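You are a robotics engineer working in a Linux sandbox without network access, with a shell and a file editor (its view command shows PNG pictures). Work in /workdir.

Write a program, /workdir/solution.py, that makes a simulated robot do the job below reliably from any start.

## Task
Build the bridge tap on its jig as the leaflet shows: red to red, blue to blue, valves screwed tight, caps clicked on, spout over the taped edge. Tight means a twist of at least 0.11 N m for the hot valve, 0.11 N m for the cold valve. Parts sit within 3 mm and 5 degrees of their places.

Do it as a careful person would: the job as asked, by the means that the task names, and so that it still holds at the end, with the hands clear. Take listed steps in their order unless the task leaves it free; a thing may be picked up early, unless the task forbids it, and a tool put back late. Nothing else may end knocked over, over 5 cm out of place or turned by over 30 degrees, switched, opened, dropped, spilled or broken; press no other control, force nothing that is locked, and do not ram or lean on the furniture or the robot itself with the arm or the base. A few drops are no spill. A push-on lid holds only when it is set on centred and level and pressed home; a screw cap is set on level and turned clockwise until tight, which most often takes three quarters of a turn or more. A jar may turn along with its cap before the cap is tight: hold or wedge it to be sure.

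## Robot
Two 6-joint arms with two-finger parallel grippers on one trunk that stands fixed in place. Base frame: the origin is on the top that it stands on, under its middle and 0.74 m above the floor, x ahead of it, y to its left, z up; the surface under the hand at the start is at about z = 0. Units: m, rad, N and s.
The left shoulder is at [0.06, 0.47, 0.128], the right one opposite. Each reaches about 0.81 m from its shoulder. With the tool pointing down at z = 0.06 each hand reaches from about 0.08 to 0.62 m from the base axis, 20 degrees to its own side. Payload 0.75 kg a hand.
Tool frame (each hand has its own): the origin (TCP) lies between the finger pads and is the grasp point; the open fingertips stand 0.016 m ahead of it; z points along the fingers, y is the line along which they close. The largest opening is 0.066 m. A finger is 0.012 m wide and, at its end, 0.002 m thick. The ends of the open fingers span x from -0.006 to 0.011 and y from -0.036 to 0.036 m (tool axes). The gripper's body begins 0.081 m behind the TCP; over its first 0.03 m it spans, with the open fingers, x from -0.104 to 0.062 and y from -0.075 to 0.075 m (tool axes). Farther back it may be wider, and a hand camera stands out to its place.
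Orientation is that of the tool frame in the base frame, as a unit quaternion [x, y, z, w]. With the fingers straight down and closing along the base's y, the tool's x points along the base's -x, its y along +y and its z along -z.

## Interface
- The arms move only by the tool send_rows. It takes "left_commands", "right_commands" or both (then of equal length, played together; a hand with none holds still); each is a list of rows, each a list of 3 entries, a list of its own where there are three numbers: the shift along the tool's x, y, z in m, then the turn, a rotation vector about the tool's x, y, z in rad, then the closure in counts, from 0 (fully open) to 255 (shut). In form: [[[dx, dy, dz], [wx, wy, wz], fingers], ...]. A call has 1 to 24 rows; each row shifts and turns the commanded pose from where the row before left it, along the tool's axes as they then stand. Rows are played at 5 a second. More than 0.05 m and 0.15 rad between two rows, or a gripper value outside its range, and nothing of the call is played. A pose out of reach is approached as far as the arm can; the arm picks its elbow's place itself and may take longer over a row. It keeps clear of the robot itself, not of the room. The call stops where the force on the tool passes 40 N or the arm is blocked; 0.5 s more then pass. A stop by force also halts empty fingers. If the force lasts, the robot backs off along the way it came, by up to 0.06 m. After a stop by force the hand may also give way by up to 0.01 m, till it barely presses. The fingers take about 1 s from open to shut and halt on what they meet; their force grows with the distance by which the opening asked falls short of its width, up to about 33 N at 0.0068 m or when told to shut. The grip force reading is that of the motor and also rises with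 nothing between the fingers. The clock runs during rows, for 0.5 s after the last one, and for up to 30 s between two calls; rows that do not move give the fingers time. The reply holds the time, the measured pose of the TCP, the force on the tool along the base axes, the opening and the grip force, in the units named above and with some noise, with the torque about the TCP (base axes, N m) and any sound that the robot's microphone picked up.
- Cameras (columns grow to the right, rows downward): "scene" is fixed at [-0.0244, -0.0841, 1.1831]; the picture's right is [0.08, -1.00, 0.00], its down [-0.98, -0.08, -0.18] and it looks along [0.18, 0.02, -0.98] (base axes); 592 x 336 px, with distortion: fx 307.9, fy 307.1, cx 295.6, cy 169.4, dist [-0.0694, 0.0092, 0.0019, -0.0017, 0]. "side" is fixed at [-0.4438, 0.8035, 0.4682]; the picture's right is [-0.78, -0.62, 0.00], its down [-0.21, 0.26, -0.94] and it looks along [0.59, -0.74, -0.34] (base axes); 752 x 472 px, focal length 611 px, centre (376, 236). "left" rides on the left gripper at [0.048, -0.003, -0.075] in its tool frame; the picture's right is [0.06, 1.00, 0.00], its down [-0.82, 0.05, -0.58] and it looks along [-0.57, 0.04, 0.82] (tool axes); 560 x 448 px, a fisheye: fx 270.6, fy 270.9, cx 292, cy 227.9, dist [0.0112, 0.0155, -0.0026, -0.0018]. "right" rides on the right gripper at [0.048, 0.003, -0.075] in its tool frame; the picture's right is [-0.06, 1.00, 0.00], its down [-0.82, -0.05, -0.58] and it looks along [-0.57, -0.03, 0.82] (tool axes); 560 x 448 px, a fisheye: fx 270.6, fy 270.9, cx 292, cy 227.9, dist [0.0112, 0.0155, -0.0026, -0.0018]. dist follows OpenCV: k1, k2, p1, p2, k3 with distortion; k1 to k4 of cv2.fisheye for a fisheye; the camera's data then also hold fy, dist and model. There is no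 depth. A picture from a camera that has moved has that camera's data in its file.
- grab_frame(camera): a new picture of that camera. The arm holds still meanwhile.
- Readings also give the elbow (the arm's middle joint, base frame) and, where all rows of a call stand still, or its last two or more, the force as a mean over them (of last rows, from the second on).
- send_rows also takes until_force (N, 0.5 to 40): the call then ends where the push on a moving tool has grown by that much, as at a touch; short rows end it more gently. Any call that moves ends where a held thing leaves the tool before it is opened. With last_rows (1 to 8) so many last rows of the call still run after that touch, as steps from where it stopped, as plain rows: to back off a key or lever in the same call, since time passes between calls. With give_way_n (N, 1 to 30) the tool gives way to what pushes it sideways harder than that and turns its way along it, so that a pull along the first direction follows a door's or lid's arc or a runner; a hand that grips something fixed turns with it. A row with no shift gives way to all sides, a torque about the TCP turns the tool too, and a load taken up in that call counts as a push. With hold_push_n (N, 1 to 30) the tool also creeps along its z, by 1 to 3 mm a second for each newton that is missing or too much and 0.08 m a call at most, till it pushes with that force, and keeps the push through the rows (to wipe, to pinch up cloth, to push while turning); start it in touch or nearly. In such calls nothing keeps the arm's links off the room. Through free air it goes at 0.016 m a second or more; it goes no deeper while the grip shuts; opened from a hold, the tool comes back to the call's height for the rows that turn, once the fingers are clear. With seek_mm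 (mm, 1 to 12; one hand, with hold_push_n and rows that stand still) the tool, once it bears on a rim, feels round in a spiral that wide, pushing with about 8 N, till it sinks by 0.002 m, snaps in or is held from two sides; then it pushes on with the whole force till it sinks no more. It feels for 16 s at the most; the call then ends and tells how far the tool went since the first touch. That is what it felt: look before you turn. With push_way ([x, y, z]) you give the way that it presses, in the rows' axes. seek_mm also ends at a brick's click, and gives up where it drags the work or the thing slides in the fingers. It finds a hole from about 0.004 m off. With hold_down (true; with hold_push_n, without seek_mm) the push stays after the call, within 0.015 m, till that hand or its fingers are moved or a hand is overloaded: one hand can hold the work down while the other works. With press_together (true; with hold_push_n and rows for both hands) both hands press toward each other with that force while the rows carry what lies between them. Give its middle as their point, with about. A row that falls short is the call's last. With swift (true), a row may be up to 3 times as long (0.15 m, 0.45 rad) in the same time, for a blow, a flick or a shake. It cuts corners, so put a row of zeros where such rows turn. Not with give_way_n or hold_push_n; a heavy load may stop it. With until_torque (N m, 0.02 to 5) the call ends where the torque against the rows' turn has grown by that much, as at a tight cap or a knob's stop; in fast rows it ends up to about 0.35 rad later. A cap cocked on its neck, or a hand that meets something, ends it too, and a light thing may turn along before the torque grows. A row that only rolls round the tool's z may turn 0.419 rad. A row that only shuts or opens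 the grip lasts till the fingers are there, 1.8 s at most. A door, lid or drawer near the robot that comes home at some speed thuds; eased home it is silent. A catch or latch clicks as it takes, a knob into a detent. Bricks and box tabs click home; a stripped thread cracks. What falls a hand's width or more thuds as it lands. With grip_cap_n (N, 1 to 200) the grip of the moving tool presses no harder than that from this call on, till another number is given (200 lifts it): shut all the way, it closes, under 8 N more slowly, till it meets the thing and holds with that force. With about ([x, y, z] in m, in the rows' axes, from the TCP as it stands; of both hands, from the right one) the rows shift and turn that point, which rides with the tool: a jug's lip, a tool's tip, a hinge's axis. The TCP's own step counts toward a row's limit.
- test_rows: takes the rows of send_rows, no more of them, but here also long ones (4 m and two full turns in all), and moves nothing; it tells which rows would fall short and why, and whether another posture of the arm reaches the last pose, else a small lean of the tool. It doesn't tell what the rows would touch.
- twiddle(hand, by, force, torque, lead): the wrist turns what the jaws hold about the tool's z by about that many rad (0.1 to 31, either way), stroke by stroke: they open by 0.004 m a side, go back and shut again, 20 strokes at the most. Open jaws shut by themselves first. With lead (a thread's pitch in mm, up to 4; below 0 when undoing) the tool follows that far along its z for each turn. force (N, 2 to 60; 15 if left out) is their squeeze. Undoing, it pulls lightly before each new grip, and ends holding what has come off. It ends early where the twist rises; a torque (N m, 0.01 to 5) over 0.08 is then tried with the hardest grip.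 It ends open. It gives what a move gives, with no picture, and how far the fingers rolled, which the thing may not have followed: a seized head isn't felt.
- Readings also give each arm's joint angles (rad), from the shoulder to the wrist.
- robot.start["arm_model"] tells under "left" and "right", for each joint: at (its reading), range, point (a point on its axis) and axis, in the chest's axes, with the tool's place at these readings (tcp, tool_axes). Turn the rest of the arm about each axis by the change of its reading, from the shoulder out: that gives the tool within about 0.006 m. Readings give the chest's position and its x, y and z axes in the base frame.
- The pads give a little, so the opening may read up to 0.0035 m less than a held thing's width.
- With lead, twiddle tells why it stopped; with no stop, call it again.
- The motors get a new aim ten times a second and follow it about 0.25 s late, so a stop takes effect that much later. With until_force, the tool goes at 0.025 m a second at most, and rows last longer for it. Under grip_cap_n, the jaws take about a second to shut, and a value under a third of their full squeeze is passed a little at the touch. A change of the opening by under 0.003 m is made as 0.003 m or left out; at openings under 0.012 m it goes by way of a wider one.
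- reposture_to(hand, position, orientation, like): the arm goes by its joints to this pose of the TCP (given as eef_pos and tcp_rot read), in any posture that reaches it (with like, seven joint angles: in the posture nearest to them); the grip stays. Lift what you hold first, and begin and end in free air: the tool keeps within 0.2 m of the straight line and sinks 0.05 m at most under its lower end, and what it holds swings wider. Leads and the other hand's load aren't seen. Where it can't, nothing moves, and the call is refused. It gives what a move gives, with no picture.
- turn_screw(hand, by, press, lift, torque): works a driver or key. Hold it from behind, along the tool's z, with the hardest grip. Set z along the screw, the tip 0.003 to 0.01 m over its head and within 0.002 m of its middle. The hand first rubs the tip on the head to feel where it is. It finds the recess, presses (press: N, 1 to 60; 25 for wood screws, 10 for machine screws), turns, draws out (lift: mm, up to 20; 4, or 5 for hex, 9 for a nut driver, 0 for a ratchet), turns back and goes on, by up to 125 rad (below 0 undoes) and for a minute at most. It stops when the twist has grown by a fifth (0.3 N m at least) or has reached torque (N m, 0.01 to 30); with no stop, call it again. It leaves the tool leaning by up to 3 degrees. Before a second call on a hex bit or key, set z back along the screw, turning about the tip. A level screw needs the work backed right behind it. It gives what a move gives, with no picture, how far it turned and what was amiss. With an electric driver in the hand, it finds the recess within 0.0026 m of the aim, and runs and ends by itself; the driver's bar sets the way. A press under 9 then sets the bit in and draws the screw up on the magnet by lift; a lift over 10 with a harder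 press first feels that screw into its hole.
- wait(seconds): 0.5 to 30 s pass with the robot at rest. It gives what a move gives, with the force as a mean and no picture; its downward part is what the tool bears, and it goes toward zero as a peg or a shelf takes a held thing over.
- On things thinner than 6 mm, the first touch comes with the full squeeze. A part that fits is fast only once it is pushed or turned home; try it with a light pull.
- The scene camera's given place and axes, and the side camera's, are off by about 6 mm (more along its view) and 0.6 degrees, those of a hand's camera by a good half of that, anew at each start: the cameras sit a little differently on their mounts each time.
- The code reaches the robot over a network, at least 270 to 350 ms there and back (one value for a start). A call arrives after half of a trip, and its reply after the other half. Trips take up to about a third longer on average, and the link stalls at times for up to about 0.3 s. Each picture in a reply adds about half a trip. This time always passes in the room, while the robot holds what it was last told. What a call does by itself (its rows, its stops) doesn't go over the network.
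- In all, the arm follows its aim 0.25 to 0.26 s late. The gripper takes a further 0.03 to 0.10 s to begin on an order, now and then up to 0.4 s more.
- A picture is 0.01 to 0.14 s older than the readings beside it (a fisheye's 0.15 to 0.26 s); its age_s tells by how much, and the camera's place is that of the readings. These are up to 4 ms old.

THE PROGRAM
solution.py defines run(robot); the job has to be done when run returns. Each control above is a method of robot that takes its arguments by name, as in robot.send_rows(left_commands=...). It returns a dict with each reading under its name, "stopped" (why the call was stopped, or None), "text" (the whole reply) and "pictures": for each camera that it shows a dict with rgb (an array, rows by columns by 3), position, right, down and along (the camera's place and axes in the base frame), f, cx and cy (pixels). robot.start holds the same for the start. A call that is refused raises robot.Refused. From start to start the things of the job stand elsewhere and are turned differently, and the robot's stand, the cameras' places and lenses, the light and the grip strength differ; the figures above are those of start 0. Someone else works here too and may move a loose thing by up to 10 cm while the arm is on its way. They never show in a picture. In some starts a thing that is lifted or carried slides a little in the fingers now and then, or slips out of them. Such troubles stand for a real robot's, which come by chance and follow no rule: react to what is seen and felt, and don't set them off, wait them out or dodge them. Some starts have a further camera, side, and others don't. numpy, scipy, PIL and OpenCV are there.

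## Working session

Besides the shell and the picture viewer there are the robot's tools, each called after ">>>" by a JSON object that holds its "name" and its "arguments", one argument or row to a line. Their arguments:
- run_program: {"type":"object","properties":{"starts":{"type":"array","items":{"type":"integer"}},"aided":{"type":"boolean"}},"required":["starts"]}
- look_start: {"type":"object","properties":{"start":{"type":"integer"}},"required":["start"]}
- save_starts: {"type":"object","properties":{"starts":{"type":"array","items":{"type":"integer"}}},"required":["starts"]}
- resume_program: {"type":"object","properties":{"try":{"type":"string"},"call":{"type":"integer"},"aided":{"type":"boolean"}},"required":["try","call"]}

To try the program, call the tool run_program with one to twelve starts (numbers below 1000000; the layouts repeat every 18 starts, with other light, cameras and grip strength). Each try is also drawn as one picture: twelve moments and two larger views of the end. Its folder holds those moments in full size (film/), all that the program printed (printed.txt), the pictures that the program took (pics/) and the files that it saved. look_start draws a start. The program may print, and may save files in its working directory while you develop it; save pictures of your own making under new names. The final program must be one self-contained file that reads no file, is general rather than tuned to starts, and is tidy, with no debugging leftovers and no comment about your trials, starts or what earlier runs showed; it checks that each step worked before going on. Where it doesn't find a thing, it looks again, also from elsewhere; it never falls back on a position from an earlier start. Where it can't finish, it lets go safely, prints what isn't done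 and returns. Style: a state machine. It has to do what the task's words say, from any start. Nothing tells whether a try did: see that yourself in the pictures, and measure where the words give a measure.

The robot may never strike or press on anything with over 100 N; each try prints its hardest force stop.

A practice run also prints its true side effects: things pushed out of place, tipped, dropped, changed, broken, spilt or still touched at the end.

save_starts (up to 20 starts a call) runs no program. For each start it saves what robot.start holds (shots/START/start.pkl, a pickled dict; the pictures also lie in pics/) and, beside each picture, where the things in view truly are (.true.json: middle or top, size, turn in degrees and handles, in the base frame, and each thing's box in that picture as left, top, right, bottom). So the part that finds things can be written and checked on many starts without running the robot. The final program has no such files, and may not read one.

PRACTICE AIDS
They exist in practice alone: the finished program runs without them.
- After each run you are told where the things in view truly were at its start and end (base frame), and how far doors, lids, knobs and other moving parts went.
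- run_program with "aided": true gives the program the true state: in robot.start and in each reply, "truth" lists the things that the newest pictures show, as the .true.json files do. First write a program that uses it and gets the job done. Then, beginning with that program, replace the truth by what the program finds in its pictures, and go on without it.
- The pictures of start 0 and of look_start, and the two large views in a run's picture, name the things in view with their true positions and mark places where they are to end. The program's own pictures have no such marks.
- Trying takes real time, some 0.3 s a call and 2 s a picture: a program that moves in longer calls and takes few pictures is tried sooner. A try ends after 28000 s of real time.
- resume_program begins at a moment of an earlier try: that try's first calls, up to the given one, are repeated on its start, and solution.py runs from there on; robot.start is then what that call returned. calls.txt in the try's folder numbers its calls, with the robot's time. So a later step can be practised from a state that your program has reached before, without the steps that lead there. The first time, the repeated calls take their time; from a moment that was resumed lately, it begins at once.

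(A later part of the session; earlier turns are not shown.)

```bash
cd /workdir; cat src/c_parts.py src/i_grasp.py
```

```text
# ---------------------------------------------------------------- the things of the job (mm)

PEG_Y = 0.09
BOARD_TOP = 0.03
PARTS_BOARD_TOP = 0.022


def jig_shape():
    solids = [prism(rectangle(0, 0, 120, 300), 1.7, 30, pitch=6, weights=(0.3, 0.2, 0.5), top=rectangle(-0.4, 0, 119, 298.7))]
    for sign in (1, -1):
        solids.append(prism(rectangle(-45.9, sign * 90, 20, 44.1), 30, 30.1, pitch=3, weights=(0, 0, 1.5)))
        solids.append(Lathe([(7.3, 30, 0), (7.15, 30, 1), (7.15, 77.5, 0.5), (5.25, 80, 0.5), (0, 80, 0)],
                            shift(y=sign * PEG_Y), pitch=3))
    return Shape(solids)


def finger_shape(opening):
    """Both fingers, in the tool's frame."""
    corners = [(8.15, 0, 16), (-1.8, 0, 15.8), (-22.9, 5.4, -48), (19.5, 4.6, -38.4),
               (8.15, 1.85, 16), (-1.8, 1.85, 15.8), (-22.9, 22, -48), (19.5, 23.6, -38.4)]
    return Shape([Block([(x, sign * (y + opening / MM / 2), z) for x, y, z in corners],
                        [(0, 1, 2), (1, 2, 1), (4, 7, 1), (0, 4, 1)], pitch=1.5) for sign in (1, -1)])


JIG = jig_shape()

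JIG_PIECES = [box((-60, 60), (-150, 150), (0, 30)), box((-80, 80), (-10, 10), (0, 14)),
              post(7, 30, 80, shift(y=PEG_Y)), post(7, 30, 80, shift(y=-PEG_Y))]
TABLE_PIECES = [box((-1000, 1000), (-1000, 1000), (-500, 0))]
FIXED_PIECES = [box((735, 900), (-1000, 1000), (0, 1000)),
                post(52, 0, 45), post(30, 0, 110), box((-18, 18), (-18, 18), (0, 700), shift(z=0.08) @ about_y(-0.29))]
FOOT_PIECES = [post(102, -130, -50), box((-60, 60), (-60, 60), (-130, 45)), box((-190, 0), (-105, 105), (-130, -50))]

PARTS_BOARD = Shape([prism(rectangle(0, 0, 190, 140), 1, 22, pitch=6, weights=(0.4, 0.2, 0.6))]
                    + [Lathe([(7.71, 22, 0), (7.7, 22.05, 3), (0, 22.05, 0)], shift(x, -0.01)) for x in (-0.01, -0.065)])
PARTS_BOARD_PIECES = [box((-95, 95), (-70, 70), (0, 22)), post(7, 0, 50, shift(0.055, 0.04))]
SPOUT_ON_BOARD = shift(0.055, 0.04, 0.0225) @ about_z(-90 * DEG) @ about_y(3 * DEG)
LEAFLET_LEAN = about_y(30 * DEG)
LEAFLET = Shape([prism(rectangle(0.2, 0, 0.4, 424), 0, 302.5, LEAFLET_LEAN, pitch=10)])
LEAFLET_PIECES = [box((-4, 30), (-216, 216), (0, 308), LEAFLET_LEAN), box((110, 195), (-216, 216), (0, 180))]


class Kind:
    """A kind of part. Its frame has its origin under the middle of its foot and z along the way that it goes on.

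    Its clarity is the share of its edges that a picture shows as a rule; chrome mirrors what is round it.
    Its symmetry is the least turn about z that leaves it the same, in degrees; 0 for a round part.
    Its stances are the ways in which it can rest on the table, the usual one first.
    Its mark is a ring of points on it that are red or blue."""

    def __init__(self, name, clarity, solids, pieces, stances, symmetry=0, mark=None):
        self.name, self.clarity, self.shape, self.pieces, self.symmetry = name, clarity, Shape(solids), pieces, symmetry * DEG
        self.balls = np.vstack([rim_balls(piece) for piece in pieces])
        self.mark = mark
        self.height = self.balls[:, 2].max()
        self.middle = (self.balls[:, :3].min(0) + self.balls[:, :3].max(0)) / 2
        self.span = np.linalg.norm(self.balls[:, :3] - self.middle, axis=1).max()
        self.stances = [self.resting(stance) for stance in stances]

    def resting(self, attitude):
        """The pose with this attitude that touches the table and has the middle over the origin."""
        return shift(*-apply(attitude, self.middle)[:2], -apply(attitude, self.balls[:, :3])[:, 2].min()) @ attitude

    def headings(self, stance, error):
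        """So many turns of a stance about the vertical that one of them is off by no more than the error at the rim."""
        period = min(self.symmetry, np.pi) if abs(stance[2, 2]) > 0.9 else 2 * np.pi
        return np.arange(0, period + 1e-9, 2 * error / self.span)

    def toppled(self, pose):
        return self is not VALVE and lean_of(pose) > 45 * DEG


def rim_balls(piece):
    """Points along the rims of a round obstacle, as balls of no size."""
    pose, (radius, _, half), _ = piece
    angles = np.arange(0, 360, 45 if radius > 0.012 else 90) * DEG
    points = [(radius * np.cos(a), radius * np.sin(a), z) for z in np.linspace(-half, half, 2 + int(half / 0.02)) for a in angles]
    return np.column_stack([apply(pose, points), np.zeros(len(points))])


def circle(radius, height, pose=np.eye(4)):
    return apply(pose, [(radius * MM * np.cos(a), radius * MM * np.sin(a), height * MM) for a in np.arange(16) * np.pi / 8])


def tube(radius, low, high, pose, **options):
    return Lathe([(0, low, 0), (radius, low, 0), (radius, high, 0), (0, high, 0)], pose, **options)


UPRIGHT, ON_RIM, LYING, OVERTURNED = (about_y(angle * DEG) for angle in (0, 67, 90, 180))
ARMS = [shift(z=0.008) @ about_z(k * 90 * DEG) @ about_y(90 * DEG) for k in range(4)]
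PILLARS = [shift(y=PEG_Y), shift(y=-PEG_Y)]
BRIDGE = [shift(z=0.06) @ about_x(sign * 90 * DEG) for sign in (1, -1)]
BEND = [shift(0.0555, 0, 0.127) @ about_y((k + 0.5) * 18 * DEG) @ shift(-0.0553) for k in range(10)]
OUTLET = shift(0.111, 0, 0.127)
HEXAGON = [(11 * np.cos(a), 11 * np.sin(a)) for a in (np.arange(6) + 0.5) * 60 * DEG]

FLANGE = Kind("base flange", 0.76, [
    Lathe([(8.45, 0, 2), (25, 0, 0.6), (25, 8.7, 0.3), (23.3, 9.8, 0), (19.3, 11.4, 0), (16.45, 11.5, 0.3), (16.45, 16, 1),
           (7.7, 16, 2), (7.7, 1.5, 0), (8.45, 0.01, 0)])],
    [post(25, 0, 10), post(16.5, 10, 16)], [UPRIGHT, OVERTURNED])
BODY = Kind("tap body", 0.7, [
    *[Lathe([(0, 0, 0), (16, 0, 0.6), (16, 4, 0), (14.45, 12, 0), (14.45, 42, 0), (16, 48, 0), (16, 76, 1.5), (16, 88, 1.5),
             (16, 95, 0.6), (8.65, 95, 1.5), (8.65, 75, 0), (0, 75, 0)], pose, pitch=3, side=0.6) for pose in PILLARS],
    *[tube(9, 12, 76, pose, pitch=4, side=0.6) for pose in BRIDGE],
    Lathe([(0, 48, 0), (15.45, 48, 0.5), (15.45, 85, 0.5), (7.8, 85, 1), (7.8, 103, 1), (7.8, 113, 1), (7.8, 120.5, 0),
           (6.3, 122, 1), (0, 122, 0)])],
    [*[post(16, 0, 95, pose) for pose in PILLARS], post(9, -74, 74, BRIDGE[0]), post(15.5, 48, 85), post(8, 85, 122)],
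    [UPRIGHT, LYING], 360, circle(15, 82, PILLARS[0]))
VALVE = Kind("valve", 0.66, [
    Lathe([(0, 0, 0), (6, 0, 0.5), (7, 1.1, 0.3), (7, 16, 0), (0, 16, 0)]), prism(HEXAGON, 16, 28, weights=(1, 0.6, 1)),
    Lathe([(0, 28, 0), (8.6, 28, 1), (8.6, 33.6, 1), (3.9, 33.6, 0.5), (3.9, 61.4, 0), (3.3, 62, 1), (0, 62, 0)])],
    [post(7.5, 0, 16), post(9.5, 16, 34), post(4, 34, 62)], [LYING], mark=circle(8.3, 31))
SHROUD = Kind("valve shroud", 0.72, [
    Lathe([(12.7, 0, 1), (16, 0, 0.8), (16, 15.1, -0.3), (14.3, 19.8, 0), (10.8, 22.8, 0), (4.35, 23, 3), (4.35, 22.5, 0),
           (12.7, 14, 0), (12.7, 0.01, 0)])],
    [post(16, 0, 23)], [UPRIGHT, OVERTURNED, LYING])
HANDLE = Kind("cross handle", 0.54, [
    Lathe([(5.2, 0, 2.5), (9.45, 0, 1), (10.4, 1.7, 0), (10.4, 14.3, 0), (9.45, 16, 1), (4.2, 16, 2.5), (4.2, 1.7, 0),
           (5.2, 0.01, 0)], side=0.5),
    *[Lathe([(0, 8, 0), (3.45, 8, 0), (3.45, 18.6, 0), (5.5, 22.6, 0), (5.5, 26.1, 0), (2.8, 29, 0.3), (0, 29, 0)], pose, 1.5)
      for pose in ARMS]],
    [post(10.5, 0, 16), *[post(4.5, 16, 29, pose) for pose in ARMS]], [UPRIGHT, OVERTURNED], 90)
CAP = Kind("index cap", 0.8, [
    Lathe([(0, 7, 0), (4, 7, 0), (4, 1, 1), (5, 0, 2), (9.35, 0, 1), (9.35, 10.4, 0.5), (6.3, 13.2, 0), (0, 14, 0)], pitch=1.5)],
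    [post(9.5, 0, 14)], [UPRIGHT, OVERTURNED, LYING], mark=circle(6.5, 7))
RING = Kind("bearing ring", 0.8, [Lathe([(8.85, 0, 0), (15.55, 0, 0.4), (15.55, 9, 1), (8.85, 9, 1), (8.85, 0.01, 0)], side=0.4)],
            [post(15.5, 0, 9)], [UPRIGHT])
SPOUT = Kind("spout", 0.7, [
    Lathe([(0, 0, 0), (14.55, 0, 0.7), (14.55, 36, 0.4), (10.5, 43.5, 0.3), (10.5, 127, 0), (0, 127, 0)], pitch=3),
    *[tube(10.5, -8.8, 8.8, pose, pitch=4) for pose in BEND],
    Lathe([(0, -28.5, 0), (11.8, -28.5, 0.7), (11.8, -14.6, 0.5), (10.5, -14.6, 0), (10.5, 0, 0), (0, 0, 0)], OUTLET, 3)],
    [post(14.5, 0, 40), post(10.5, 40, 127), *[post(11, -10, 10, pose) for pose in BEND], post(12, -29, 0, OUTLET)],
    [about_x(90 * DEG), about_x(-90 * DEG)], 360)
SMALL_KINDS = [FLANGE, VALVE, SHROUD, HANDLE, CAP, RING]


class Step:
    """One line of the leaflet: a part and its seat in the jig's frame.

    The part meets what takes it at the entry height above its seat, and slides down to the rest height (mm).
    A valve or cap that has got there may be fast to the body, and is never lifted again."""

    def __init__(self, kind, end, height, entry, rest=0, marked=False, yaw=0):
        self.kind, self.colour = kind, end if marked else None
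        self.name = f"{kind.name} ({end})" if end else kind.name
        self.seat = shift(0, {"red": PEG_Y, "blue": -PEG_Y, None: 0}[end], height * MM) @ about_z(yaw * DEG)
        self.entry, self.rest = entry * MM, rest * MM
        self.fast = self.tight = self.done = False
        self.part, self.troubles, self.moves = None, 0, 0


def leaflet_steps():
    ends = ("red", "blue")
    return [*[Step(FLANGE, end, 30, 50) for end in ends], Step(BODY, None, 46, 34),
            *[Step(VALVE, end, 125, 16, 6, marked=True) for end in ends], *[Step(SHROUD, end, 141, 46) for end in ends],
            *[Step(HANDLE, end, 164, 23) for end in ends], *[Step(CAP, end, 180, 7, 2, marked=True) for end in ends],
            Step(RING, None, 131, 37), Step(SPOUT, None, 140, 28, yaw=180)]


class Part:
    """A part that has been seen, and how plainly. One that is not sure still needs a close look."""

    def __init__(self, kind, pose, colour=None, merit=1.0):
        self.kind, self.pose, self.colour, self.merit, self.sure = kind, pose, colour, merit, False

    @property
    def middle(self):
        return apply(self.pose, self.kind.middle)

    def turned_over(self):
        return Part(self.kind, self.pose @ shift(z=self.kind.height) @ OVERTURNED, self.colour)

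    def clashes(self, other):
        """Whether two sightings cannot both be true; a part may lie across the flat ring."""
        small, large = sorted((self, other), key=lambda part: part.kind.span)
        room = Room()
        room.put(large, large.kind.pieces, large.pose)
        gap = room.gaps(np.append(small.middle, 0)[None, None])[0]
        return gap < (-0.001 if small.kind is RING else 0.005) or length(self.middle - other.middle) < 0.018


# ---------------------------------------------------------------- choosing a hand, a grasp and a way

PINCH = np.array([0.0032, 0.0, 0.012])
FINGERTIP = np.array([0.0032, 0.0, 0.016])
PLAY_ROOMS = {0.015: 0.0, 0.008: 1.0, 0.004: 3.0, -0.003: 12.0}
STAND_OFF = 0.045
RELAY_PRICE, DEAD_END_PRICE = 3.0, 40.0
HEAVY_REACH = 0.47


class Pinch:
    """A way to hold a part: across its axis, at a height where it is that wide (mm).

    The fingers come from one of the azimuths, tilted off the axis by one of the tilts, each of which has a price.
    Putting the part on its seat with this hold has a further price.
    The grips are the tool's poses in the part's frame, by tilt, by the side that the camera is on, and by azimuth."""

    def __init__(self, height, width, tilts, azimuths=range(0, 360, 15), seating=0.0):
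        self.height, self.width, self.seating = height * MM, width * MM, seating
        self.prices = np.array(list(tilts.values()))[:, None] + [0, 0.3]
        places = {tilt: UP * MM * (height + 4 * (height < 12 and tilt < 90) * np.sin(tilt * DEG)) for tilt in tilts}
        self.grips = np.array([[[tool_pose(place, azimuth * DEG, tilt * DEG, roll) @ frame(-PINCH) for azimuth in azimuths]
                                for roll in (0, np.pi)] for tilt, place in places.items()])


FLAT_TILTS = {0: 0.0, 10: 0.1, 20: 0.5, 30: 1.5, 40: 4.0}
TOPPLED_TILTS = {40: 0.5, 45: 0.0, 50: 0.3, 90: 0.0, 130: 0.3, 135: 0.0, 140: 0.5, 170: 0.1}
TIPPING_TILTS = dict.fromkeys(range(122, 138, 2), 0.0)
PINCHES = {
    FLANGE: [Pinch(6, 50, FLAT_TILTS)],
    BODY: [Pinch(75, 31, {0: 0.0, 10: 0.1, 20: 0.3, 30: 0.7, 40: 2.0, 50: 3.5})],
    VALVE: [Pinch(23, 21, {45: 0.0, 55: 0.3, 65: 1.0, 90: 0.0, 105: 0.3, 120: 0.6, 135: 1.0}),
            Pinch(46, 7.8, {60: 4.0, 75: 3.5, 90: 3.0, 105: 3.5, 120: 4.0}, range(0, 360, 8), np.inf)],
    SHROUD: [Pinch(9, 32, FLAT_TILTS)],
    HANDLE: [Pinch(8.5, 21, {0: 0.0, 10: 0.1, 20: 1.5}, range(45, 360, 90))],
    CAP: [Pinch(7, 19, FLAT_TILTS)],
    RING: [Pinch(6, 31, FLAT_TILTS)],
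    SPOUT: [Pinch(52, 21, {45: 1.0, 55: 0.3, 65: 0.0, 75: 0.0}, range(0, 360, 10))]}
RIGHTING_PINCHES = {
    FLANGE: Pinch(6, 50, TIPPING_TILTS, seating=np.inf),
    BODY: Pinch(79, 31, TOPPLED_TILTS, seating=8),
    SHROUD: Pinch(9, 32, TOPPLED_TILTS, seating=8),
    HANDLE: Pinch(7.5, 58, TIPPING_TILTS, range(0, 360, 90), np.inf),
    CAP: Pinch(6, 19, TOPPLED_TILTS, seating=8),
    SPOUT: Pinch(105, 21, {45: 0.6, 55: 0.2, 65: 0.0, 75: 0.0, 90: 0.0}, (90, 270))}


def grasp_prices(hand, part, pinch, pose, rise=0.04, hosts=()):
    """Prices by play room and grip for a part at a pose, from which it is lifted by the rise; infinite where it won't do.

    A play room below 0 stands for the least one, with the fingers allowed to brush what is next to the part."""
    tools = pose @ pinch.grips.reshape(-1, 4, 4)
    joints = hand.joints_for(np.array([tools, shift(z=rise) @ tools, tools @ shift(z=-STAND_OFF)]))
    margin = joint_margin(joints).min(0)
    good = np.nonzero((margin > 0.01) & (tools[:, 2, 2] < -0.2) & (np.ptp(joints, axis=0).max(1) < 0.8))[0]
    alone = Room()
    alone.put(part, part.kind.pieces, pose)
    good = good[hand.gaps(joints[0, good], pinch.width + max(PLAY_ROOMS), room=alone) > 0]
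    prices = np.full((len(PLAY_ROOMS), len(tools)), np.inf)
    strain = (part.kind is BODY) * np.square((wrist_reach(joints[0]) - HEAVY_REACH).clip(0) / 0.035)
    for k, (play_room, extra) in enumerate(PLAY_ROOMS.items()):
        opening, clear = pinch.width + play_room, good
        for i in (0, 2):
            clear = clear[hand.gaps(joints[i, clear], opening, without=[part]) > 0]
        gaps = np.min([hand.gaps(joints[i, clear], opening, without=(part, "table", *hosts)) for i in (0, 1)], axis=0)
        prices[k, clear] = (2.5 * np.exp(-margin[clear] / 0.12) + 3 * np.exp(-gaps / 0.006) + np.where(gaps > 0, extra, np.inf)
                            + np.abs(joints[0, clear]) @ [0, 0, 0, 0.2, 0, 0.1] + 12 * np.square(tools[clear, 2, 1])
                            + strain[clear])
        if prices.min() < 2:
            break
    return prices.reshape(-1, *pinch.grips.shape[:3])


class Move:
    """One hand takes a part with one grip and sets it at a goal; the part's symmetry makes that the other grip there."""

    def __init__(self, hand, kind, pinch, taking, setting, goal, final=True):
        start, end = taking.min(0), setting.min(0)
        if kind.symmetry == 2 * np.pi:
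            start = end = np.maximum(start, end)
        totals = start.min(2) + end.min(2) + pinch.prices
        index = np.unravel_index(totals.argmin(), totals.shape)
        first, last = (*index, start[index].argmin()), (*index, end[index].argmin())
        self.hand, self.pinch, self.goal, self.price, self.final = hand, pinch, goal, totals[index], final
        self.grip, self.goal_grip = pinch.grips[first], pinch.grips[last]
        self.opening, self.goal_opening = (pinch.width + max(list(PLAY_ROOMS)[prices[(slice(None), *at)].argmin()], 0.004)
                                           for prices, at in ((taking, first), (setting, last)))


def cheapest(moves):
    return min(moves, key=lambda move: move.price)


def upside_down(pose):
    return lean_of(pose) > 135 * DEG


def resting_poses(part):
    """Ways to set a part down. One that is upside down goes on its side, or on its rim so that it tips the right way up."""
    kind = part.kind
    stances = [stance for stance in kind.stances if kind is SPOUT or not kind.toppled(stance)]
    if upside_down(part.pose):
        stances = [kind.resting(ON_RIM if kind in (FLANGE, HANDLE) else LYING)]
    turns = [range(0, 360 if abs(stance[2, 2]) < 0.5 else max(round(kind.symmetry / DEG), 1), 45) for stance in stances]
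    return [about_z(yaw * DEG) @ stance for stance, yaws in zip(stances, turns) for yaw in yaws]


def free_spots(room, part):
    """Poses on the table with room all round, those between the arms first."""
    poses = np.array([frame(spot) @ rest for spot in grid((0.1, 0.52), (-0.35, 0.35), 0.035)
                      for rest in resting_poses(part)]).reshape(-1, 4, 4)
    points = part.kind.balls[:, :3] @ poses[:, :3, :3].transpose(0, 2, 1) + poses[:, None, :3, 3]
    gaps = room.gaps(np.dstack([points, np.zeros(points.shape[:2])]), (part, "table"))
    far = np.hypot(poses[:, 0, 3] - 0.06, np.abs(poses[:, 1, 3]) + 0.47)
    return [poses[i] for i in np.argsort(far - 2 * gaps) if gaps[i] > (0.045 if upside_down(part.pose) else 0.022)]


def over(pose, seat, reach=0.012):
    return length(pose[:2, 3] - seat[:2, 3]) < reach


def plan_move(hands, part, seat, entry, hosts):
    """The next move for a part: onto its seat, or else to a spot from which a hand can bring it there."""
    kind, near = part.kind, hosts if over(part.pose, seat) else ()
    pinches = PINCHES[kind] + ([RIGHTING_PINCHES[kind]] if kind.toppled(part.pose) and kind in RIGHTING_PINCHES else [])
    taking = {(hand, pinch): grasp_prices(hand, part, pinch, part.pose, hosts=near) for hand in hands for pinch in pinches}
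    seating = {(hand, pinch): grasp_prices(hand, part, pinch, seat, entry + 0.03, hosts) + pinch.seating
               for hand, pinch in taking if np.isfinite(pinch.seating)}

    def onto_seat(prices):
        return cheapest(Move(hand, kind, pinch, prices[hand, pinch], seating[hand, pinch], seat) for hand, pinch in seating)

    best = onto_seat(taking)
    least = RELAY_PRICE + sum(min((prices.min((0, 3)) + pinch.prices).min() for (_, pinch), prices in table.items())
                              for table in (taking, seating))
    ways = [way for way, prices in taking.items() if np.isfinite(prices).any()]
    for count, spot in enumerate(free_spots(hands[0].room, part)[:400] if best.price > least + 1 else ()):
        there = {(hand, pinch): grasp_prices(hand, part, pinch, spot) for hand, pinch in {*ways, *seating}}
        first = cheapest(Move(hand, kind, pinch, taking[hand, pinch], there[hand, pinch], spot, False) for hand, pinch in ways)
        first.price += RELAY_PRICE + (0 if upside_down(part.pose) else min(onto_seat(there).price, DEAD_END_PRICE))
        best = cheapest([best, first])
        if best.price < least + 1.5 + 0.03 * count:
            break
    if not np.isfinite(best.price):
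        raise Trouble(f"no hand can bring the {kind.name} to its place")
    return best


def plan_descent(hands, place, opening, point=np.zeros(3), tilts=(0,)):
    """A hand that brings a point of its tool to a place from above, its pose there, and a shift that takes it clear."""
    plans = []
    for hand in hands:
        outward = np.arctan2(*(place - hand.linkage.shoulder)[1::-1])
        for swing, tilt in ((swing * DEG, tilt * DEG) for swing in (0, -25, 25) for tilt in tilts):
            goal = tool_pose(place, outward + swing, tilt) @ frame(-point)
            for back, up in ((0, 0.055), (0.02, 0.05), (0.04, 0.04), (0.05, 0.025), (0.06, 0.012)):
                way_out = frame(turn(UP * (outward + swing)) @ [-back, 0, up])
                path = hand.line(shift(z=0.006) @ goal, way_out @ goal, 0.005)
                margin, gap = joint_margin(path).min(), hand.gaps(path, opening).min()
                if margin > 0 and gap > 0:
                    worth = min(margin, 0.3) + 10 * min(gap, 0.005) - back - 0.1 * abs(swing) - tilt
                    plans.append((worth, hand, goal, way_out))
    if not plans:
        raise Trouble("no hand reaches the part from above")
    return max(plans, key=lambda plan: plan[0])[1:]
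```

```bash
cd /workdir; cat src/h_sight.py src/f_hand.py src/e_arm.py
```

```text
# ---------------------------------------------------------------- measuring a part whose place is roughly known

def doubt_about(pivot, pose, shifts, turns):
    """A covariance in a shape's own frame, from standard deviations along and about the axes of a pivot."""
    matrix = carry(inverse(pose) @ pivot)
    return matrix @ spread(np.array(shifts), np.array(turns)) @ matrix.T


def search_shape(view, shape, guess, doubt, radius, starts=None, screens=(), unslid=()):
    """The best fit of a shape near a guess in the camera's frame, sliding the starts up to so many pixels first."""
    screens = [*view.screens, *screens]
    hits = [hit for start in starts or [guess] for hit in slide_shape(view, shape, start, radius, 2, screens)]
    slid = [start for _, start in sorted(hits, key=lambda hit: -hit[0])[:3]]
    fits = [fit_shape(view, shape, guess, doubt, start, (5, 3.5, 2.5, 1.5, 1.2), screens) for start in (*slid, *unslid)]
    return max(fits, key=lambda fit: fit.worth, default=Fit(guess))


def sight_resting(view, part, stray=8):
    """Fits a part that rests on the table or on its board; gives its pose in the base frame and the fit."""
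    kind, back = part.kind, inverse(view.pose)
    pivot = frame(apply(part.pose, kind.middle))
    lean, rise = (4, 2) if kind.toppled(part.pose) or kind in (VALVE, SPOUT) else (0.3, 0.7)
    doubt = doubt_about(pivot, part.pose, (stray, stray, rise), (lean, lean, 8))
    yaws = np.array([-2, -1, 0, 1, 2] if kind.symmetry or lean > 1 else [0]) * 0.004 / kind.span
    starts = [back @ pivot @ about_z(yaw) @ inverse(pivot) @ part.pose for yaw in yaws]
    fit = search_shape(view, kind.shape, back @ part.pose, doubt, 2.5 * stray * MM / view.pixel_size(part.middle), starts)
    return view.pose @ fit.pose, fit


def right_way_up(view, part, fit):
    """The pose and fit of a cap or handle, or those of the same part turned over if the hole in its foot says so."""
    pose, other = sight_resting(view, part.turned_over(), 3)
    better = other.evidence > fit.evidence + 1 if part.kind is CAP else other.score > fit.score - 0.05 and upside_down(pose)
    return (pose, other) if better else (part.pose, fit)


def sight_held(view, hand, kind, held, height, screens):
    """Fits the part between the fingers, where it may have swung, or slid down by up to its height over what is below.

    Gives its pose in the tool's frame and the fit."""
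    back, down, fits = inverse(hand.mount), -hand.pose[2, :3] * [1, 0, 1], []
    for slid in np.arange(0, np.clip(height, 0.001, 0.013), 0.006):
        guess = frame(slid * down) @ held
        doubt = doubt_about(frame(PINCH), guess, (2.5, 0.6, 2.5), (1.5, 5, 3))
        starts = [back @ frame(PINCH) @ about_y(angle * DEG) @ frame(-PINCH) @ guess for angle in (-10, -5, 0, 5, 10)]
        fits.append(search_shape(view, kind.shape, back @ guess, doubt, 18, starts, screens, starts))
    fit = max(fits, key=lambda fit: fit.worth + 0.04 * (fit is fits[0]))
    return hand.mount @ fit.pose, fit


def sight_assembly(view, shape, pose, site, screens=()):
    """Fits the jig with what is on it; gives its pose in the base frame as seen from here, and the fit."""
    doubt = doubt_about(site, pose, (1.2, 1.2, 0.8), (0.15, 0.15, 0.15))
    fit = search_shape(view, shape, inverse(view.pose) @ pose, doubt, 6, screens=screens)
    return view.pose @ fit.pose, fit


def sight_seated(view, kind, seat, rises, screens):
    """Fits a part that is on its seat, or stuck above it by one of the rises; gives its pose in the base frame and the fit."""
    back = inverse(view.pose)
    yaws = {VALVE: (-20, 0, 20), HANDLE: range(-40, 45, 10), SPOUT: range(-12, 13, 4)}.get(kind, (0,))
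    doubt = doubt_about(seat, seat, (0.7, 0.7, 4), (2, 2, 0.5 if kind is BODY else 10))
    fits = [search_shape(view, kind.shape, back @ shift(z=rise) @ seat, doubt, 4,
                         [back @ shift(z=rise) @ seat @ about_z(yaw * DEG) for yaw in yaws], screens) for rise in rises]
    fit = max(fits, key=lambda fit: fit.worth + 0.08 * (fit is fits[0]))
    return view.pose @ fit.pose, fit


# ---------------------------------------------------------------- one hand: calibration, moving, looking

JOINT_PLAY = np.array([2.0, 21.0, 6.5, 1.8, 3.3, 1.3]) * 1e-3
JOINT_JERK = np.array([2.0, 3.5, 3.5, 2.0, 2.2, 2.5]) * 1e-3
JOINT_SETS = [[j for j in range(6) if bits >> j & 1] for bits in range(64)]
EASE = 0.6
ERROR_SPREAD = np.array([8, 8, 8, 60, 35, 40, 3, 3, 5, 5, 5, 5, 1.5, 1.5, 2, 4, 4, 1]) * 1e-3
JOINT_SWEEP = np.array([0.5, 0.5, 0.4, 0.2, 0.22, 0.15])
RAISE = np.array([0, 1.0, 0, 0, 0, 0])
TRAVEL_GAP = 0.022
STILL = [[0.0, 0.0, 0.0], [0.0, 0.0, 0.0]]


class Trouble(Exception):
    """A step did not go as planned."""


def way_length(stretches):
    return np.linalg.norm(np.diff(sum(stretches, []), axis=0) * JOINT_SWEEP, axis=1).sum()


class Hand:
    """An arm with its gripper and camera. Poses given to it and taken from it are true ones, in the base frame.

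    The errors are six joint offsets, a twist of the camera on its mount and a twist of the arm's foot.
    The lead is how far each motor's aim lies ahead of its joint, within the play that friction leaves."""

    def __init__(self, robot, side, room):
        self.robot, self.side, self.room = robot, side, room
        self.reply = {name: value for name, value in robot.start.items() if name != "pictures"}
        self.linkage = Linkage(robot.start["arm_model"][side], np.array(robot.start["chest position"]))
        self.joints = self.read_joints()
        self.given_mount = inverse(self.linkage.forward(self.joints)) @ View(robot.start["pictures"][side]).told
        self.errors = np.zeros(18)
        self.lead = np.zeros(6)
        self.closure = 0
        self.load = []
        self.sounds = []

    def read(self, name):
        return np.array(self.reply[f"{self.side}_{name}"], float)

    def read_joints(self):
        """The joint angles as read, refined by the finer reading of the tool's place."""
        joints = np.delete(self.read("joint angles"), 2)
        places = self.linkage.links(joints + np.vstack([np.zeros(6), 1e-6 * np.eye(6)]))[2]
        return joints + np.linalg.pinv((places[1:] - places[0]).T / 1e-6, rcond=0.1) @ (self.read("eef_pos") - places[0])

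    def foot(self, errors):
        return frame(self.linkage.shoulder) @ nudge(errors[12:]) @ frame(-self.linkage.shoulder)

    def pose_at(self, joints, errors=None):
        errors = self.errors if errors is None else errors
        return self.foot(errors) @ self.linkage.forward(joints + errors[:6])

    def camera_at(self, joints, errors):
        return self.pose_at(joints, errors) @ self.given_mount @ nudge(errors[6:12])

    def joints_for(self, pose):
        return self.linkage.solve(inverse(self.foot(self.errors)) @ pose) - self.errors[:6]

    @property
    def pose(self):
        return self.pose_at(self.joints)

    @property
    def mount(self):
        return self.given_mount @ nudge(self.errors[6:12])

    @property
    def opening(self):
        return float(self.read("grip_width"))

    def gaps(self, joints, opening, load=(), without=(), room=None):
        """How far the arm, the hand and its load stay from the room and from the upper arm, for rows of joint angles."""
        elbow, wrist, place, axes = self.linkage.links(joints + self.errors[:6])
        local = np.vstack([hand_balls(opening), *load])
        hand = local[:, :3] @ axes.transpose(0, 2, 1) + place[:, None]
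        forearm = np.stack([elbow + share * (wrist - elbow) for share in np.linspace(0, 1, 7)], 1)
        upper = np.stack([elbow + share * (self.linkage.shoulder - elbow) for share in (0.2, 0.4, 0.6, 0.8)], 1)
        own = np.linalg.norm(hand[:, :, None] - upper[:, None], axis=3).min(2) - local[:, 3] - 0.055
        centres = apply(self.foot(self.errors), np.concatenate([hand, forearm, upper[:, :2]], 1))
        radii = np.broadcast_to(np.r_[local[:, 3], np.full(9, 0.036)], centres.shape[:2])
        return np.minimum((room or self.room).gaps(np.dstack([centres, radii]), without), own.min(1))

    @property
    def play(self):
        return JOINT_PLAY * [1, min(0.1 + 2.4 * abs(wrist_reach(self.joints)), 1), 1, 1, 1, 1]

    def call(self, control, aim=None, **arguments):
        """Uses one of the robot's controls and takes in the readings; gives the reason of a stop, or None."""
        aim = self.joints + self.lead if aim is None else aim
        try:
            self.reply = getattr(self.robot, control)(**arguments)
        except self.robot.Refused as refusal:
            raise Trouble(f"the robot refused a call: {refusal}") from refusal
        self.sounds.append(str(self.reply.get("heard", "")))
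        self.joints = self.read_joints()
        aim = self.joints if self.reply["stopped"] or "hold_push_n" in arguments else aim
        self.lead = np.clip(aim - self.joints, -self.play, self.play)
        return self.reply["stopped"]

    def send(self, rows, aim=None, **options):
        return self.call("send_rows", aim, **{f"{self.side}_commands": [[*row, self.closure] for row in rows]}, **options)

    def follow(self, path, rest=1, **options):
        """Plays joint angles, one set a row, each motor aiming ahead by its play; then eases the aim off."""
        play, first = self.play, self.joints
        aims, lead, last = [self.joints + self.lead], self.lead, self.joints
        for joints in path:
            share = np.minimum(np.abs(joints - last) / (0.05 * play + 3e-4), 1) ** 2
            lead, last = lead + share * (np.sign(joints - last) * play - lead), joints
            aims.append(joints + lead)
        if rest:
            lead = np.clip(lead, -EASE * play, EASE * play)
            aims += [aims[-1]] * rest + [last + lead]
        steps = [aims[0]]
        for aim in aims[1:]:
            step = twist_of(inverse(self.linkage.forward(steps[-1])) @ self.linkage.forward(aim))
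            count = int(max(length(step[:3]) / 0.044, length(step[3:]) / 0.14)) + 1
            steps += list(np.linspace(steps[-1], aim, count + 1)[1:])
        poses = [self.linkage.forward(aim) for aim in steps]
        rows = [twist_of(inverse(a) @ b).reshape(2, 3).tolist() for a, b in zip(poses, poses[1:])]
        for chunk in np.array_split(np.arange(len(rows)), (len(rows) + 23) // 24):
            stop = self.send([rows[i] for i in chunk], steps[chunk[-1] + 1], **options)
            if stop:
                return stop
        self.lead = np.where((self.joints - first) * np.sign(last - first) > 2.5e-3, lead, self.lead)
        return None

    def line(self, start, goal, step):
        """Joint angles along a straight line of the tool."""
        way = twist_of(inverse(start) @ goal)
        count = int(max(length(way[:3]) / step, length(way[3:]) / min(5 * step, 0.12))) + 1
        return np.array([self.joints_for(start @ nudge(way * (i + 1) / count)) for i in range(count)])

    def glide(self, goal, step=0.02, **options):
        path = self.line(self.pose, goal, step)
        if joint_margin(path[-1]) < -0.06 or np.abs(np.diff(np.vstack([self.joints, path]), axis=0)).max() > 0.8:
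            raise Trouble(f"the {self.side} arm cannot go straight to its goal")
        return self.follow(path, **options)

    def back_off(self, distance, way=None):
        """Draws back along the fingers, or another way, as far as the joints allow."""
        way = -self.pose[:3, 2] if way is None else way
        goal = frame(distance * way) @ self.pose
        for _ in range(3):
            path = self.line(self.pose, goal, 0.012)
            jumps = np.abs(np.diff(np.vstack([self.joints, path]), axis=0)).max(1)
            path = path[np.cumsum((joint_margin(path) < -0.06) | (jumps > 0.8)) == 0]
            if not len(path) or self.follow(path) or (self.pose_at(path[-1]) - self.pose)[:3, 3] @ way < 0.006:
                break

    def leg(self, start, end, step):
        """Joint angles from start to end, so many that no part of the hand moves much more than the step."""
        travel = length((end - start) * JOINT_SWEEP)
        return np.linspace(start, end, int(travel / step) + 2)

    def route(self, goal, care):
        """Corners of a way to these joint angles that keeps clear of the room, the farther the more care, or None."""
        ends = np.array([self.joints, goal])
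        end_gaps = self.gaps(ends, self.opening, self.load)

        def free(a, b):
            joints = self.leg(a, b, 0.012)
            away = np.linalg.norm((joints[:, None] - ends) * JOINT_SWEEP, axis=2)
            needed = np.minimum((np.minimum(end_gaps * care, end_gaps) - 1.5 * MM + 0.08 * care * away).min(1), TRAVEL_GAP * care)
            return joint_margin(joints[1:-1]).min(initial=0) >= min(joint_margin(ends).min(), 0) and bool(
                (self.gaps(joints, self.opening, self.load) >= needed).all())

        def ways_out(end):
            pose = self.pose_at(end)
            lifted = [self.joints_for(shift(z=rise) @ pose) for rise in (0.04, 0.09, 0.16)]
            lifted += [self.joints_for(pose @ shift(z=-back)) for back in (0.04, 0.09)]
            firsts = [[]] + [[joints] for joints in lifted if joint_margin(joints) > 0 and free(end, joints)]
            raised = [first + [(first or [end])[0] - angle * RAISE] for first in firsts for angle in (0.15, 0.35, 0.6)]
            return firsts + [way for way in raised if joint_margin(way[-1]) > 0 and free(([end] + way)[-2], way[-1])]

        if free(*ends):
            return list(ends)
        outs, ins = ways_out(ends[0]), ways_out(ends[1])
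        ways = [([ends[0], *out], [], [*into[::-1], ends[1]]) for out in outs for into in ins]
        chance = np.random.default_rng(len(ways))
        detours = [(out, [(out[-1] + into[0]) / 2 - 0.3 * RAISE + chance.normal(size=6) * [0.4, 0.4, 0.4, 0.5, 0.4, 1.0]], into)
                   for out, _, into in (ways[i] for i in chance.integers(len(ways), size=200))]
        for out, via, into in sorted(ways, key=way_length) + sorted(detours, key=way_length):
            middle = [out[-1], *via, into[0]]
            if all(joint_margin(joints) > 0 for joints in via) and all(map(free, middle, middle[1:])):
                return out + via + into
        return None

    def way_to(self, goal):
        joints = self.joints_for(goal)
        cares = (1.0, 0.6, 0.35) if joint_margin(joints) > -0.03 else ()
        return next(filter(None, (self.route(joints, care) for care in cares)), None)

    def travel(self, goal, rest=1):
        """Goes to a pose on a free way, starting and ending gently."""
        corners = self.way_to(goal)
        if corners is None:
            raise Trouble(f"the {self.side} arm finds no free way")
        path = []
        for start, end in zip(corners, corners[1:]):
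            shares = np.linspace(0, 1, len(self.leg(start, end, 0.036)) + 1)[1:]
            path += list(start + (shares - 0.09 * np.sin(2 * np.pi * shares))[:, None] * (end - start))
        stop = self.follow(path, rest)
        if stop or length(self.pose[:3, 3] - goal[:3, 3]) > 0.03:
            raise Trouble(f"the {self.side} arm did not arrive ({stop or 'it fell short'})")

    def correction(self, goal, point, tolerance):
        """The joint changes that bring a point of the tool nearest to where the goal has it. A joint jerks as it
        breaks free, so only those move that do more good than harm. The tolerance is in mm and degrees."""
        weights = 1 / (np.array(tolerance)[[0, 0, 1, 2, 2, 3]] * ([MM] * 3 + [DEG] * 3))

        def miss(joints):
            pose = self.pose_at(joints)
            return weights * np.r_[apply(goal, point) - apply(pose, point), turn_vector(goal[:3, :3] @ pose[:3, :3].T)]

        error = miss(self.joints)
        slopes = np.stack([(error - miss(self.joints + 1e-6 * way)) / 1e-6 for way in np.eye(6)], 1)
        best, least = np.zeros(6), error @ error - 0.5
        for moved in JOINT_SETS[1:]:
            change = np.zeros(6)
            change[moved] = np.linalg.lstsq(slopes[:, moved], error, rcond=None)[0]
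            cost = np.square(error - slopes @ change).sum() + np.square(slopes * JOINT_JERK)[:, moved].sum()
            if cost < least:
                best, least = change, cost
        return best

    def settle(self, goal, point, tolerance, tries=4):
        """Corrects what friction has left; gives what is still missing at that point of the tool."""
        for _ in range(tries):
            change = self.correction(goal, point, tolerance)
            count = int(length(change * JOINT_SWEEP) / 0.005) + 1
            if not change.any() or self.follow(np.linspace(self.joints, self.joints + change, count + 1)[1:]):
                break
        return apply(goal, point) - apply(self.pose, point)

    def roll(self, angle, step, **options):
        """Turns the tool about its own axis, by a step a row."""
        count = int(np.ceil(abs(angle) / step - 1e-6))
        for chunk in np.array_split(np.arange(count), (count + 23) // 24) if count > 0 else ():
            stop = self.send([[[0.0, 0.0, 0.0], [0.0, 0.0, angle / count]]] * len(chunk), **options)
            if stop:
                return stop
        return None

    def press(self, force, **options):
        """Pushes straight down with a force; that leaves the shoulder's aim at the low end of its play."""
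        self.send([STILL] * 7, hold_push_n=force, push_way=(-self.pose[2, :3]).tolist(), **options)
        self.lead = self.play * RAISE

    def relax(self):
        """Brings the motors' aims back to where the joints stand, so that the hand does not plunge when it lets go."""
        step = inverse(self.linkage.forward(self.joints + self.lead)) @ self.linkage.forward(self.joints)
        self.send([twist_of(step).reshape(2, 3).tolist()], self.joints)

    def set_opening(self, width, **options):
        self.closure = int(np.clip(round(255 * (1 - width / FULL_OPENING)), 0, 255))
        return self.send([STILL], **options)

    def look(self):
        """A new picture of the hand's camera, with the fingers' roots blanked out."""
        view = View(self.robot.grab_frame(camera=self.side)["pictures"][self.side])
        view.joints, view.opening, view.pose = self.joints, self.opening, self.pose @ self.mount
        view.screens = [(finger_shape(self.opening + FINGER_SHADE), inverse(self.mount))]
        blank = np.zeros(view.usable.shape, np.uint8)
        for sign in (1, -1):
            corners = np.array([(x, sign * (y + self.opening / MM / 2), z) for x, z in FINGER_ROOT for y in (2, 17, 32, 50)])
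            pixels = view.project(apply(inverse(self.mount), corners * MM))
            cv2.fillConvexPoly(blank, cv2.convexHull(np.rint(pixels).astype(np.int32)), 1)
        view.usable &= blank == 0
        return view


FINGER_SHADE = -0.4 * MM
FINGER_ROOT = [(21, -37), (28, -42), (31, -52), (25, -70), (-25, -48), (-25, -70)]


# ---------------------------------------------------------------- the arm's geometry and the room

JOINT_LOW = np.array([-3.0, -1.75, 0.38, -2.3, 0.25, -2.97])
JOINT_HIGH = np.array([3.0, 1.17, 2.7, 2.3, 2.14, 2.97])
UPPER_ARM = np.array([0.0595, 0.0, 0.3])
FOREARM = 0.3
WRIST_TO_TOOL = 0.1998
FULL_OPENING = 0.066
FINGERS_DOWN = np.diag([-1.0, 1.0, -1.0, 1.0])


def spins(angles, axis):
    matrices = np.zeros((len(angles), 3, 3))
    a, b = (axis + 1) % 3, (axis + 2) % 3
    matrices[:, axis, axis] = 1
    matrices[:, a, a] = matrices[:, b, b] = np.cos(angles)
    matrices[:, b, a] = np.sin(angles)
    matrices[:, a, b] = -matrices[:, b, a]
    return matrices


class Linkage:
    """One six-joint arm, elbow up."""

    def __init__(self, model, chest):
        self.shoulder = np.array(model["point"][1]) + chest
        self.sense = np.sign(model["axis"][0][2])

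    def links(self, joints):
        """Elbow, wrist, tool place and tool axes for rows of joint angles."""
        q = np.atleast_2d(joints).T
        axes = spins(self.sense * q[0], 2) @ spins(q[1], 1)
        elbow = self.shoulder + axes @ UPPER_ARM
        axes = axes @ spins(q[2], 1)
        wrist = elbow + FOREARM * axes[:, :, 2]
        axes = axes @ spins(self.sense * q[3], 2) @ spins(q[4], 1) @ spins(self.sense * q[5], 2)
        return elbow, wrist, wrist + WRIST_TO_TOOL * axes[:, :, 2], axes

    def forward(self, joints):
        _, _, place, axes = self.links(joints)
        return frame(place[0], axes[0])

    def solve(self, pose):
        """Joint angles for a tool pose, or for an array of them; a pose out of reach gives a straight elbow."""
        poses = pose.reshape(-1, 4, 4)
        x, y, z = (poses[:, :3, 3] - WRIST_TO_TOOL * poses[:, :3, 2] - self.shoulder).T
        upper, crook = length(UPPER_ARM), np.arctan2(UPPER_ARM[0], UPPER_ARM[2])
        bend = np.arccos(np.clip((x * x + y * y + z * z - upper ** 2 - FOREARM ** 2) / (2 * upper * FOREARM), -1, 1))
        lean = np.arctan2(np.hypot(x, y), z) - np.arctan2(FOREARM * np.sin(bend), upper + FOREARM * np.cos(bend))
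        swing = np.arctan2(y, x)
        rest = (spins(swing, 2) @ spins(lean + bend, 1)).transpose(0, 2, 1) @ poses[:, :3, :3]
        joints = [self.sense * swing, lean - crook, bend + crook, self.sense * np.arctan2(rest[:, 1, 2], rest[:, 0, 2]),
                  np.arccos(np.clip(rest[:, 2, 2], -1, 1)), self.sense * np.arctan2(rest[:, 2, 1], -rest[:, 2, 0])]
        return np.stack(joints, 1).reshape(*pose.shape[:-2], 6)


def wrist_reach(joints):
    """How far the wrist is out from the shoulder, on the level."""
    lean, bend = joints[..., 1], joints[..., 2]
    return UPPER_ARM[0] * np.cos(lean) + UPPER_ARM[2] * np.sin(lean) + FOREARM * np.sin(lean + bend)


def joint_margin(joints):
    """The angle that is left to the nearest joint limit, or till the wrist comes over the shoulder."""
    return np.minimum(np.minimum(joints - JOINT_LOW, JOINT_HIGH - joints).min(-1), (wrist_reach(joints) - 0.07) / FOREARM)


def tool_pose(place, yaw, tilt=0.0, roll=0.0):
    """Fingers down, then tilted to point toward the yaw's way; with no roll the camera is on the side behind."""
    return frame(place) @ about_z(yaw) @ about_y(-tilt) @ FINGERS_DOWN @ about_z(roll)


def hand_balls(opening):
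    """Balls (x, y, z, radius) that fill the hand, in the tool's frame."""
    half = opening / MM / 2
    balls = [(52, 0, -80, 15), (30, 0, -85, 16), (-78, 0, -120, 30), (-48, 0, -122, 20), (0, 0, -135, 42), (0, 0, -170, 36)]
    for sign in (1, -1):
        balls += [(x, sign * (half + y), z, r) for x, y, z, r in (
            (6, 1.5, 13.5, 2.5), (0, 1.5, 13.5, 2.5), (7, 4, 6, 3.5), (-1.5, 4, 6, 3.5), (7, 6.5, -3, 5), (-3, 6.5, -3, 5),
            (8, 10, -16, 7), (-6, 10, -16, 7), (9, 14, -32, 10), (-8, 14, -32, 10), (14, 17, -52, 13), (-10, 17, -52, 14),
            (0, 18, -70, 18))]
        balls += [(x, sign * y, -98, 19) for x in (-14, 14) for y in (25, 57)]
    balls = np.array(balls)
    balls[:, 3] += 0.04 * (13.5 - balls[:, 2]).clip(0, 110)
    return balls * MM


class Room:
    """Obstacles by their owners: boxes and cylinders, each as a pose, half sizes and whether it is round."""

    def __init__(self):
        self.things = {}

    def put(self, owner, pieces, pose=np.eye(4)):
        self.things[owner] = [(inverse(pose @ place), half, is_round) for place, half, is_round in pieces]

    def drop(self, owner):
        self.things.pop(owner, None)

    def gaps(self, balls, without=(), horizon=0.05):
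        """The least distance to any obstacle, up to the horizon, for each row of balls."""
        least = np.full(len(balls), horizon)
        if not len(balls):
            return least
        middles = balls[:, :, :3].mean(1)
        spans = (np.linalg.norm(balls[:, :, :3] - middles[:, None], axis=2) + balls[:, :, 3]).max(1)
        for piece in (piece for owner, pieces in self.things.items() if owner not in without for piece in pieces):
            near = distance_to(piece, middles) - spans < least
            least[near] = np.minimum(least[near], (distance_to(piece, balls[near, :, :3]) - balls[near, :, 3]).min(1))
        return least


def distance_to(piece, points):
    back, half, is_round = piece
    local = np.abs(apply(back, points))
    if is_round:
        local[..., 0], local[..., 1] = np.hypot(local[..., 0], local[..., 1]), 0
    out = local - half
    return np.sqrt(np.square(np.maximum(out, 0)).sum(-1)) + np.minimum(out.max(-1), 0)
```

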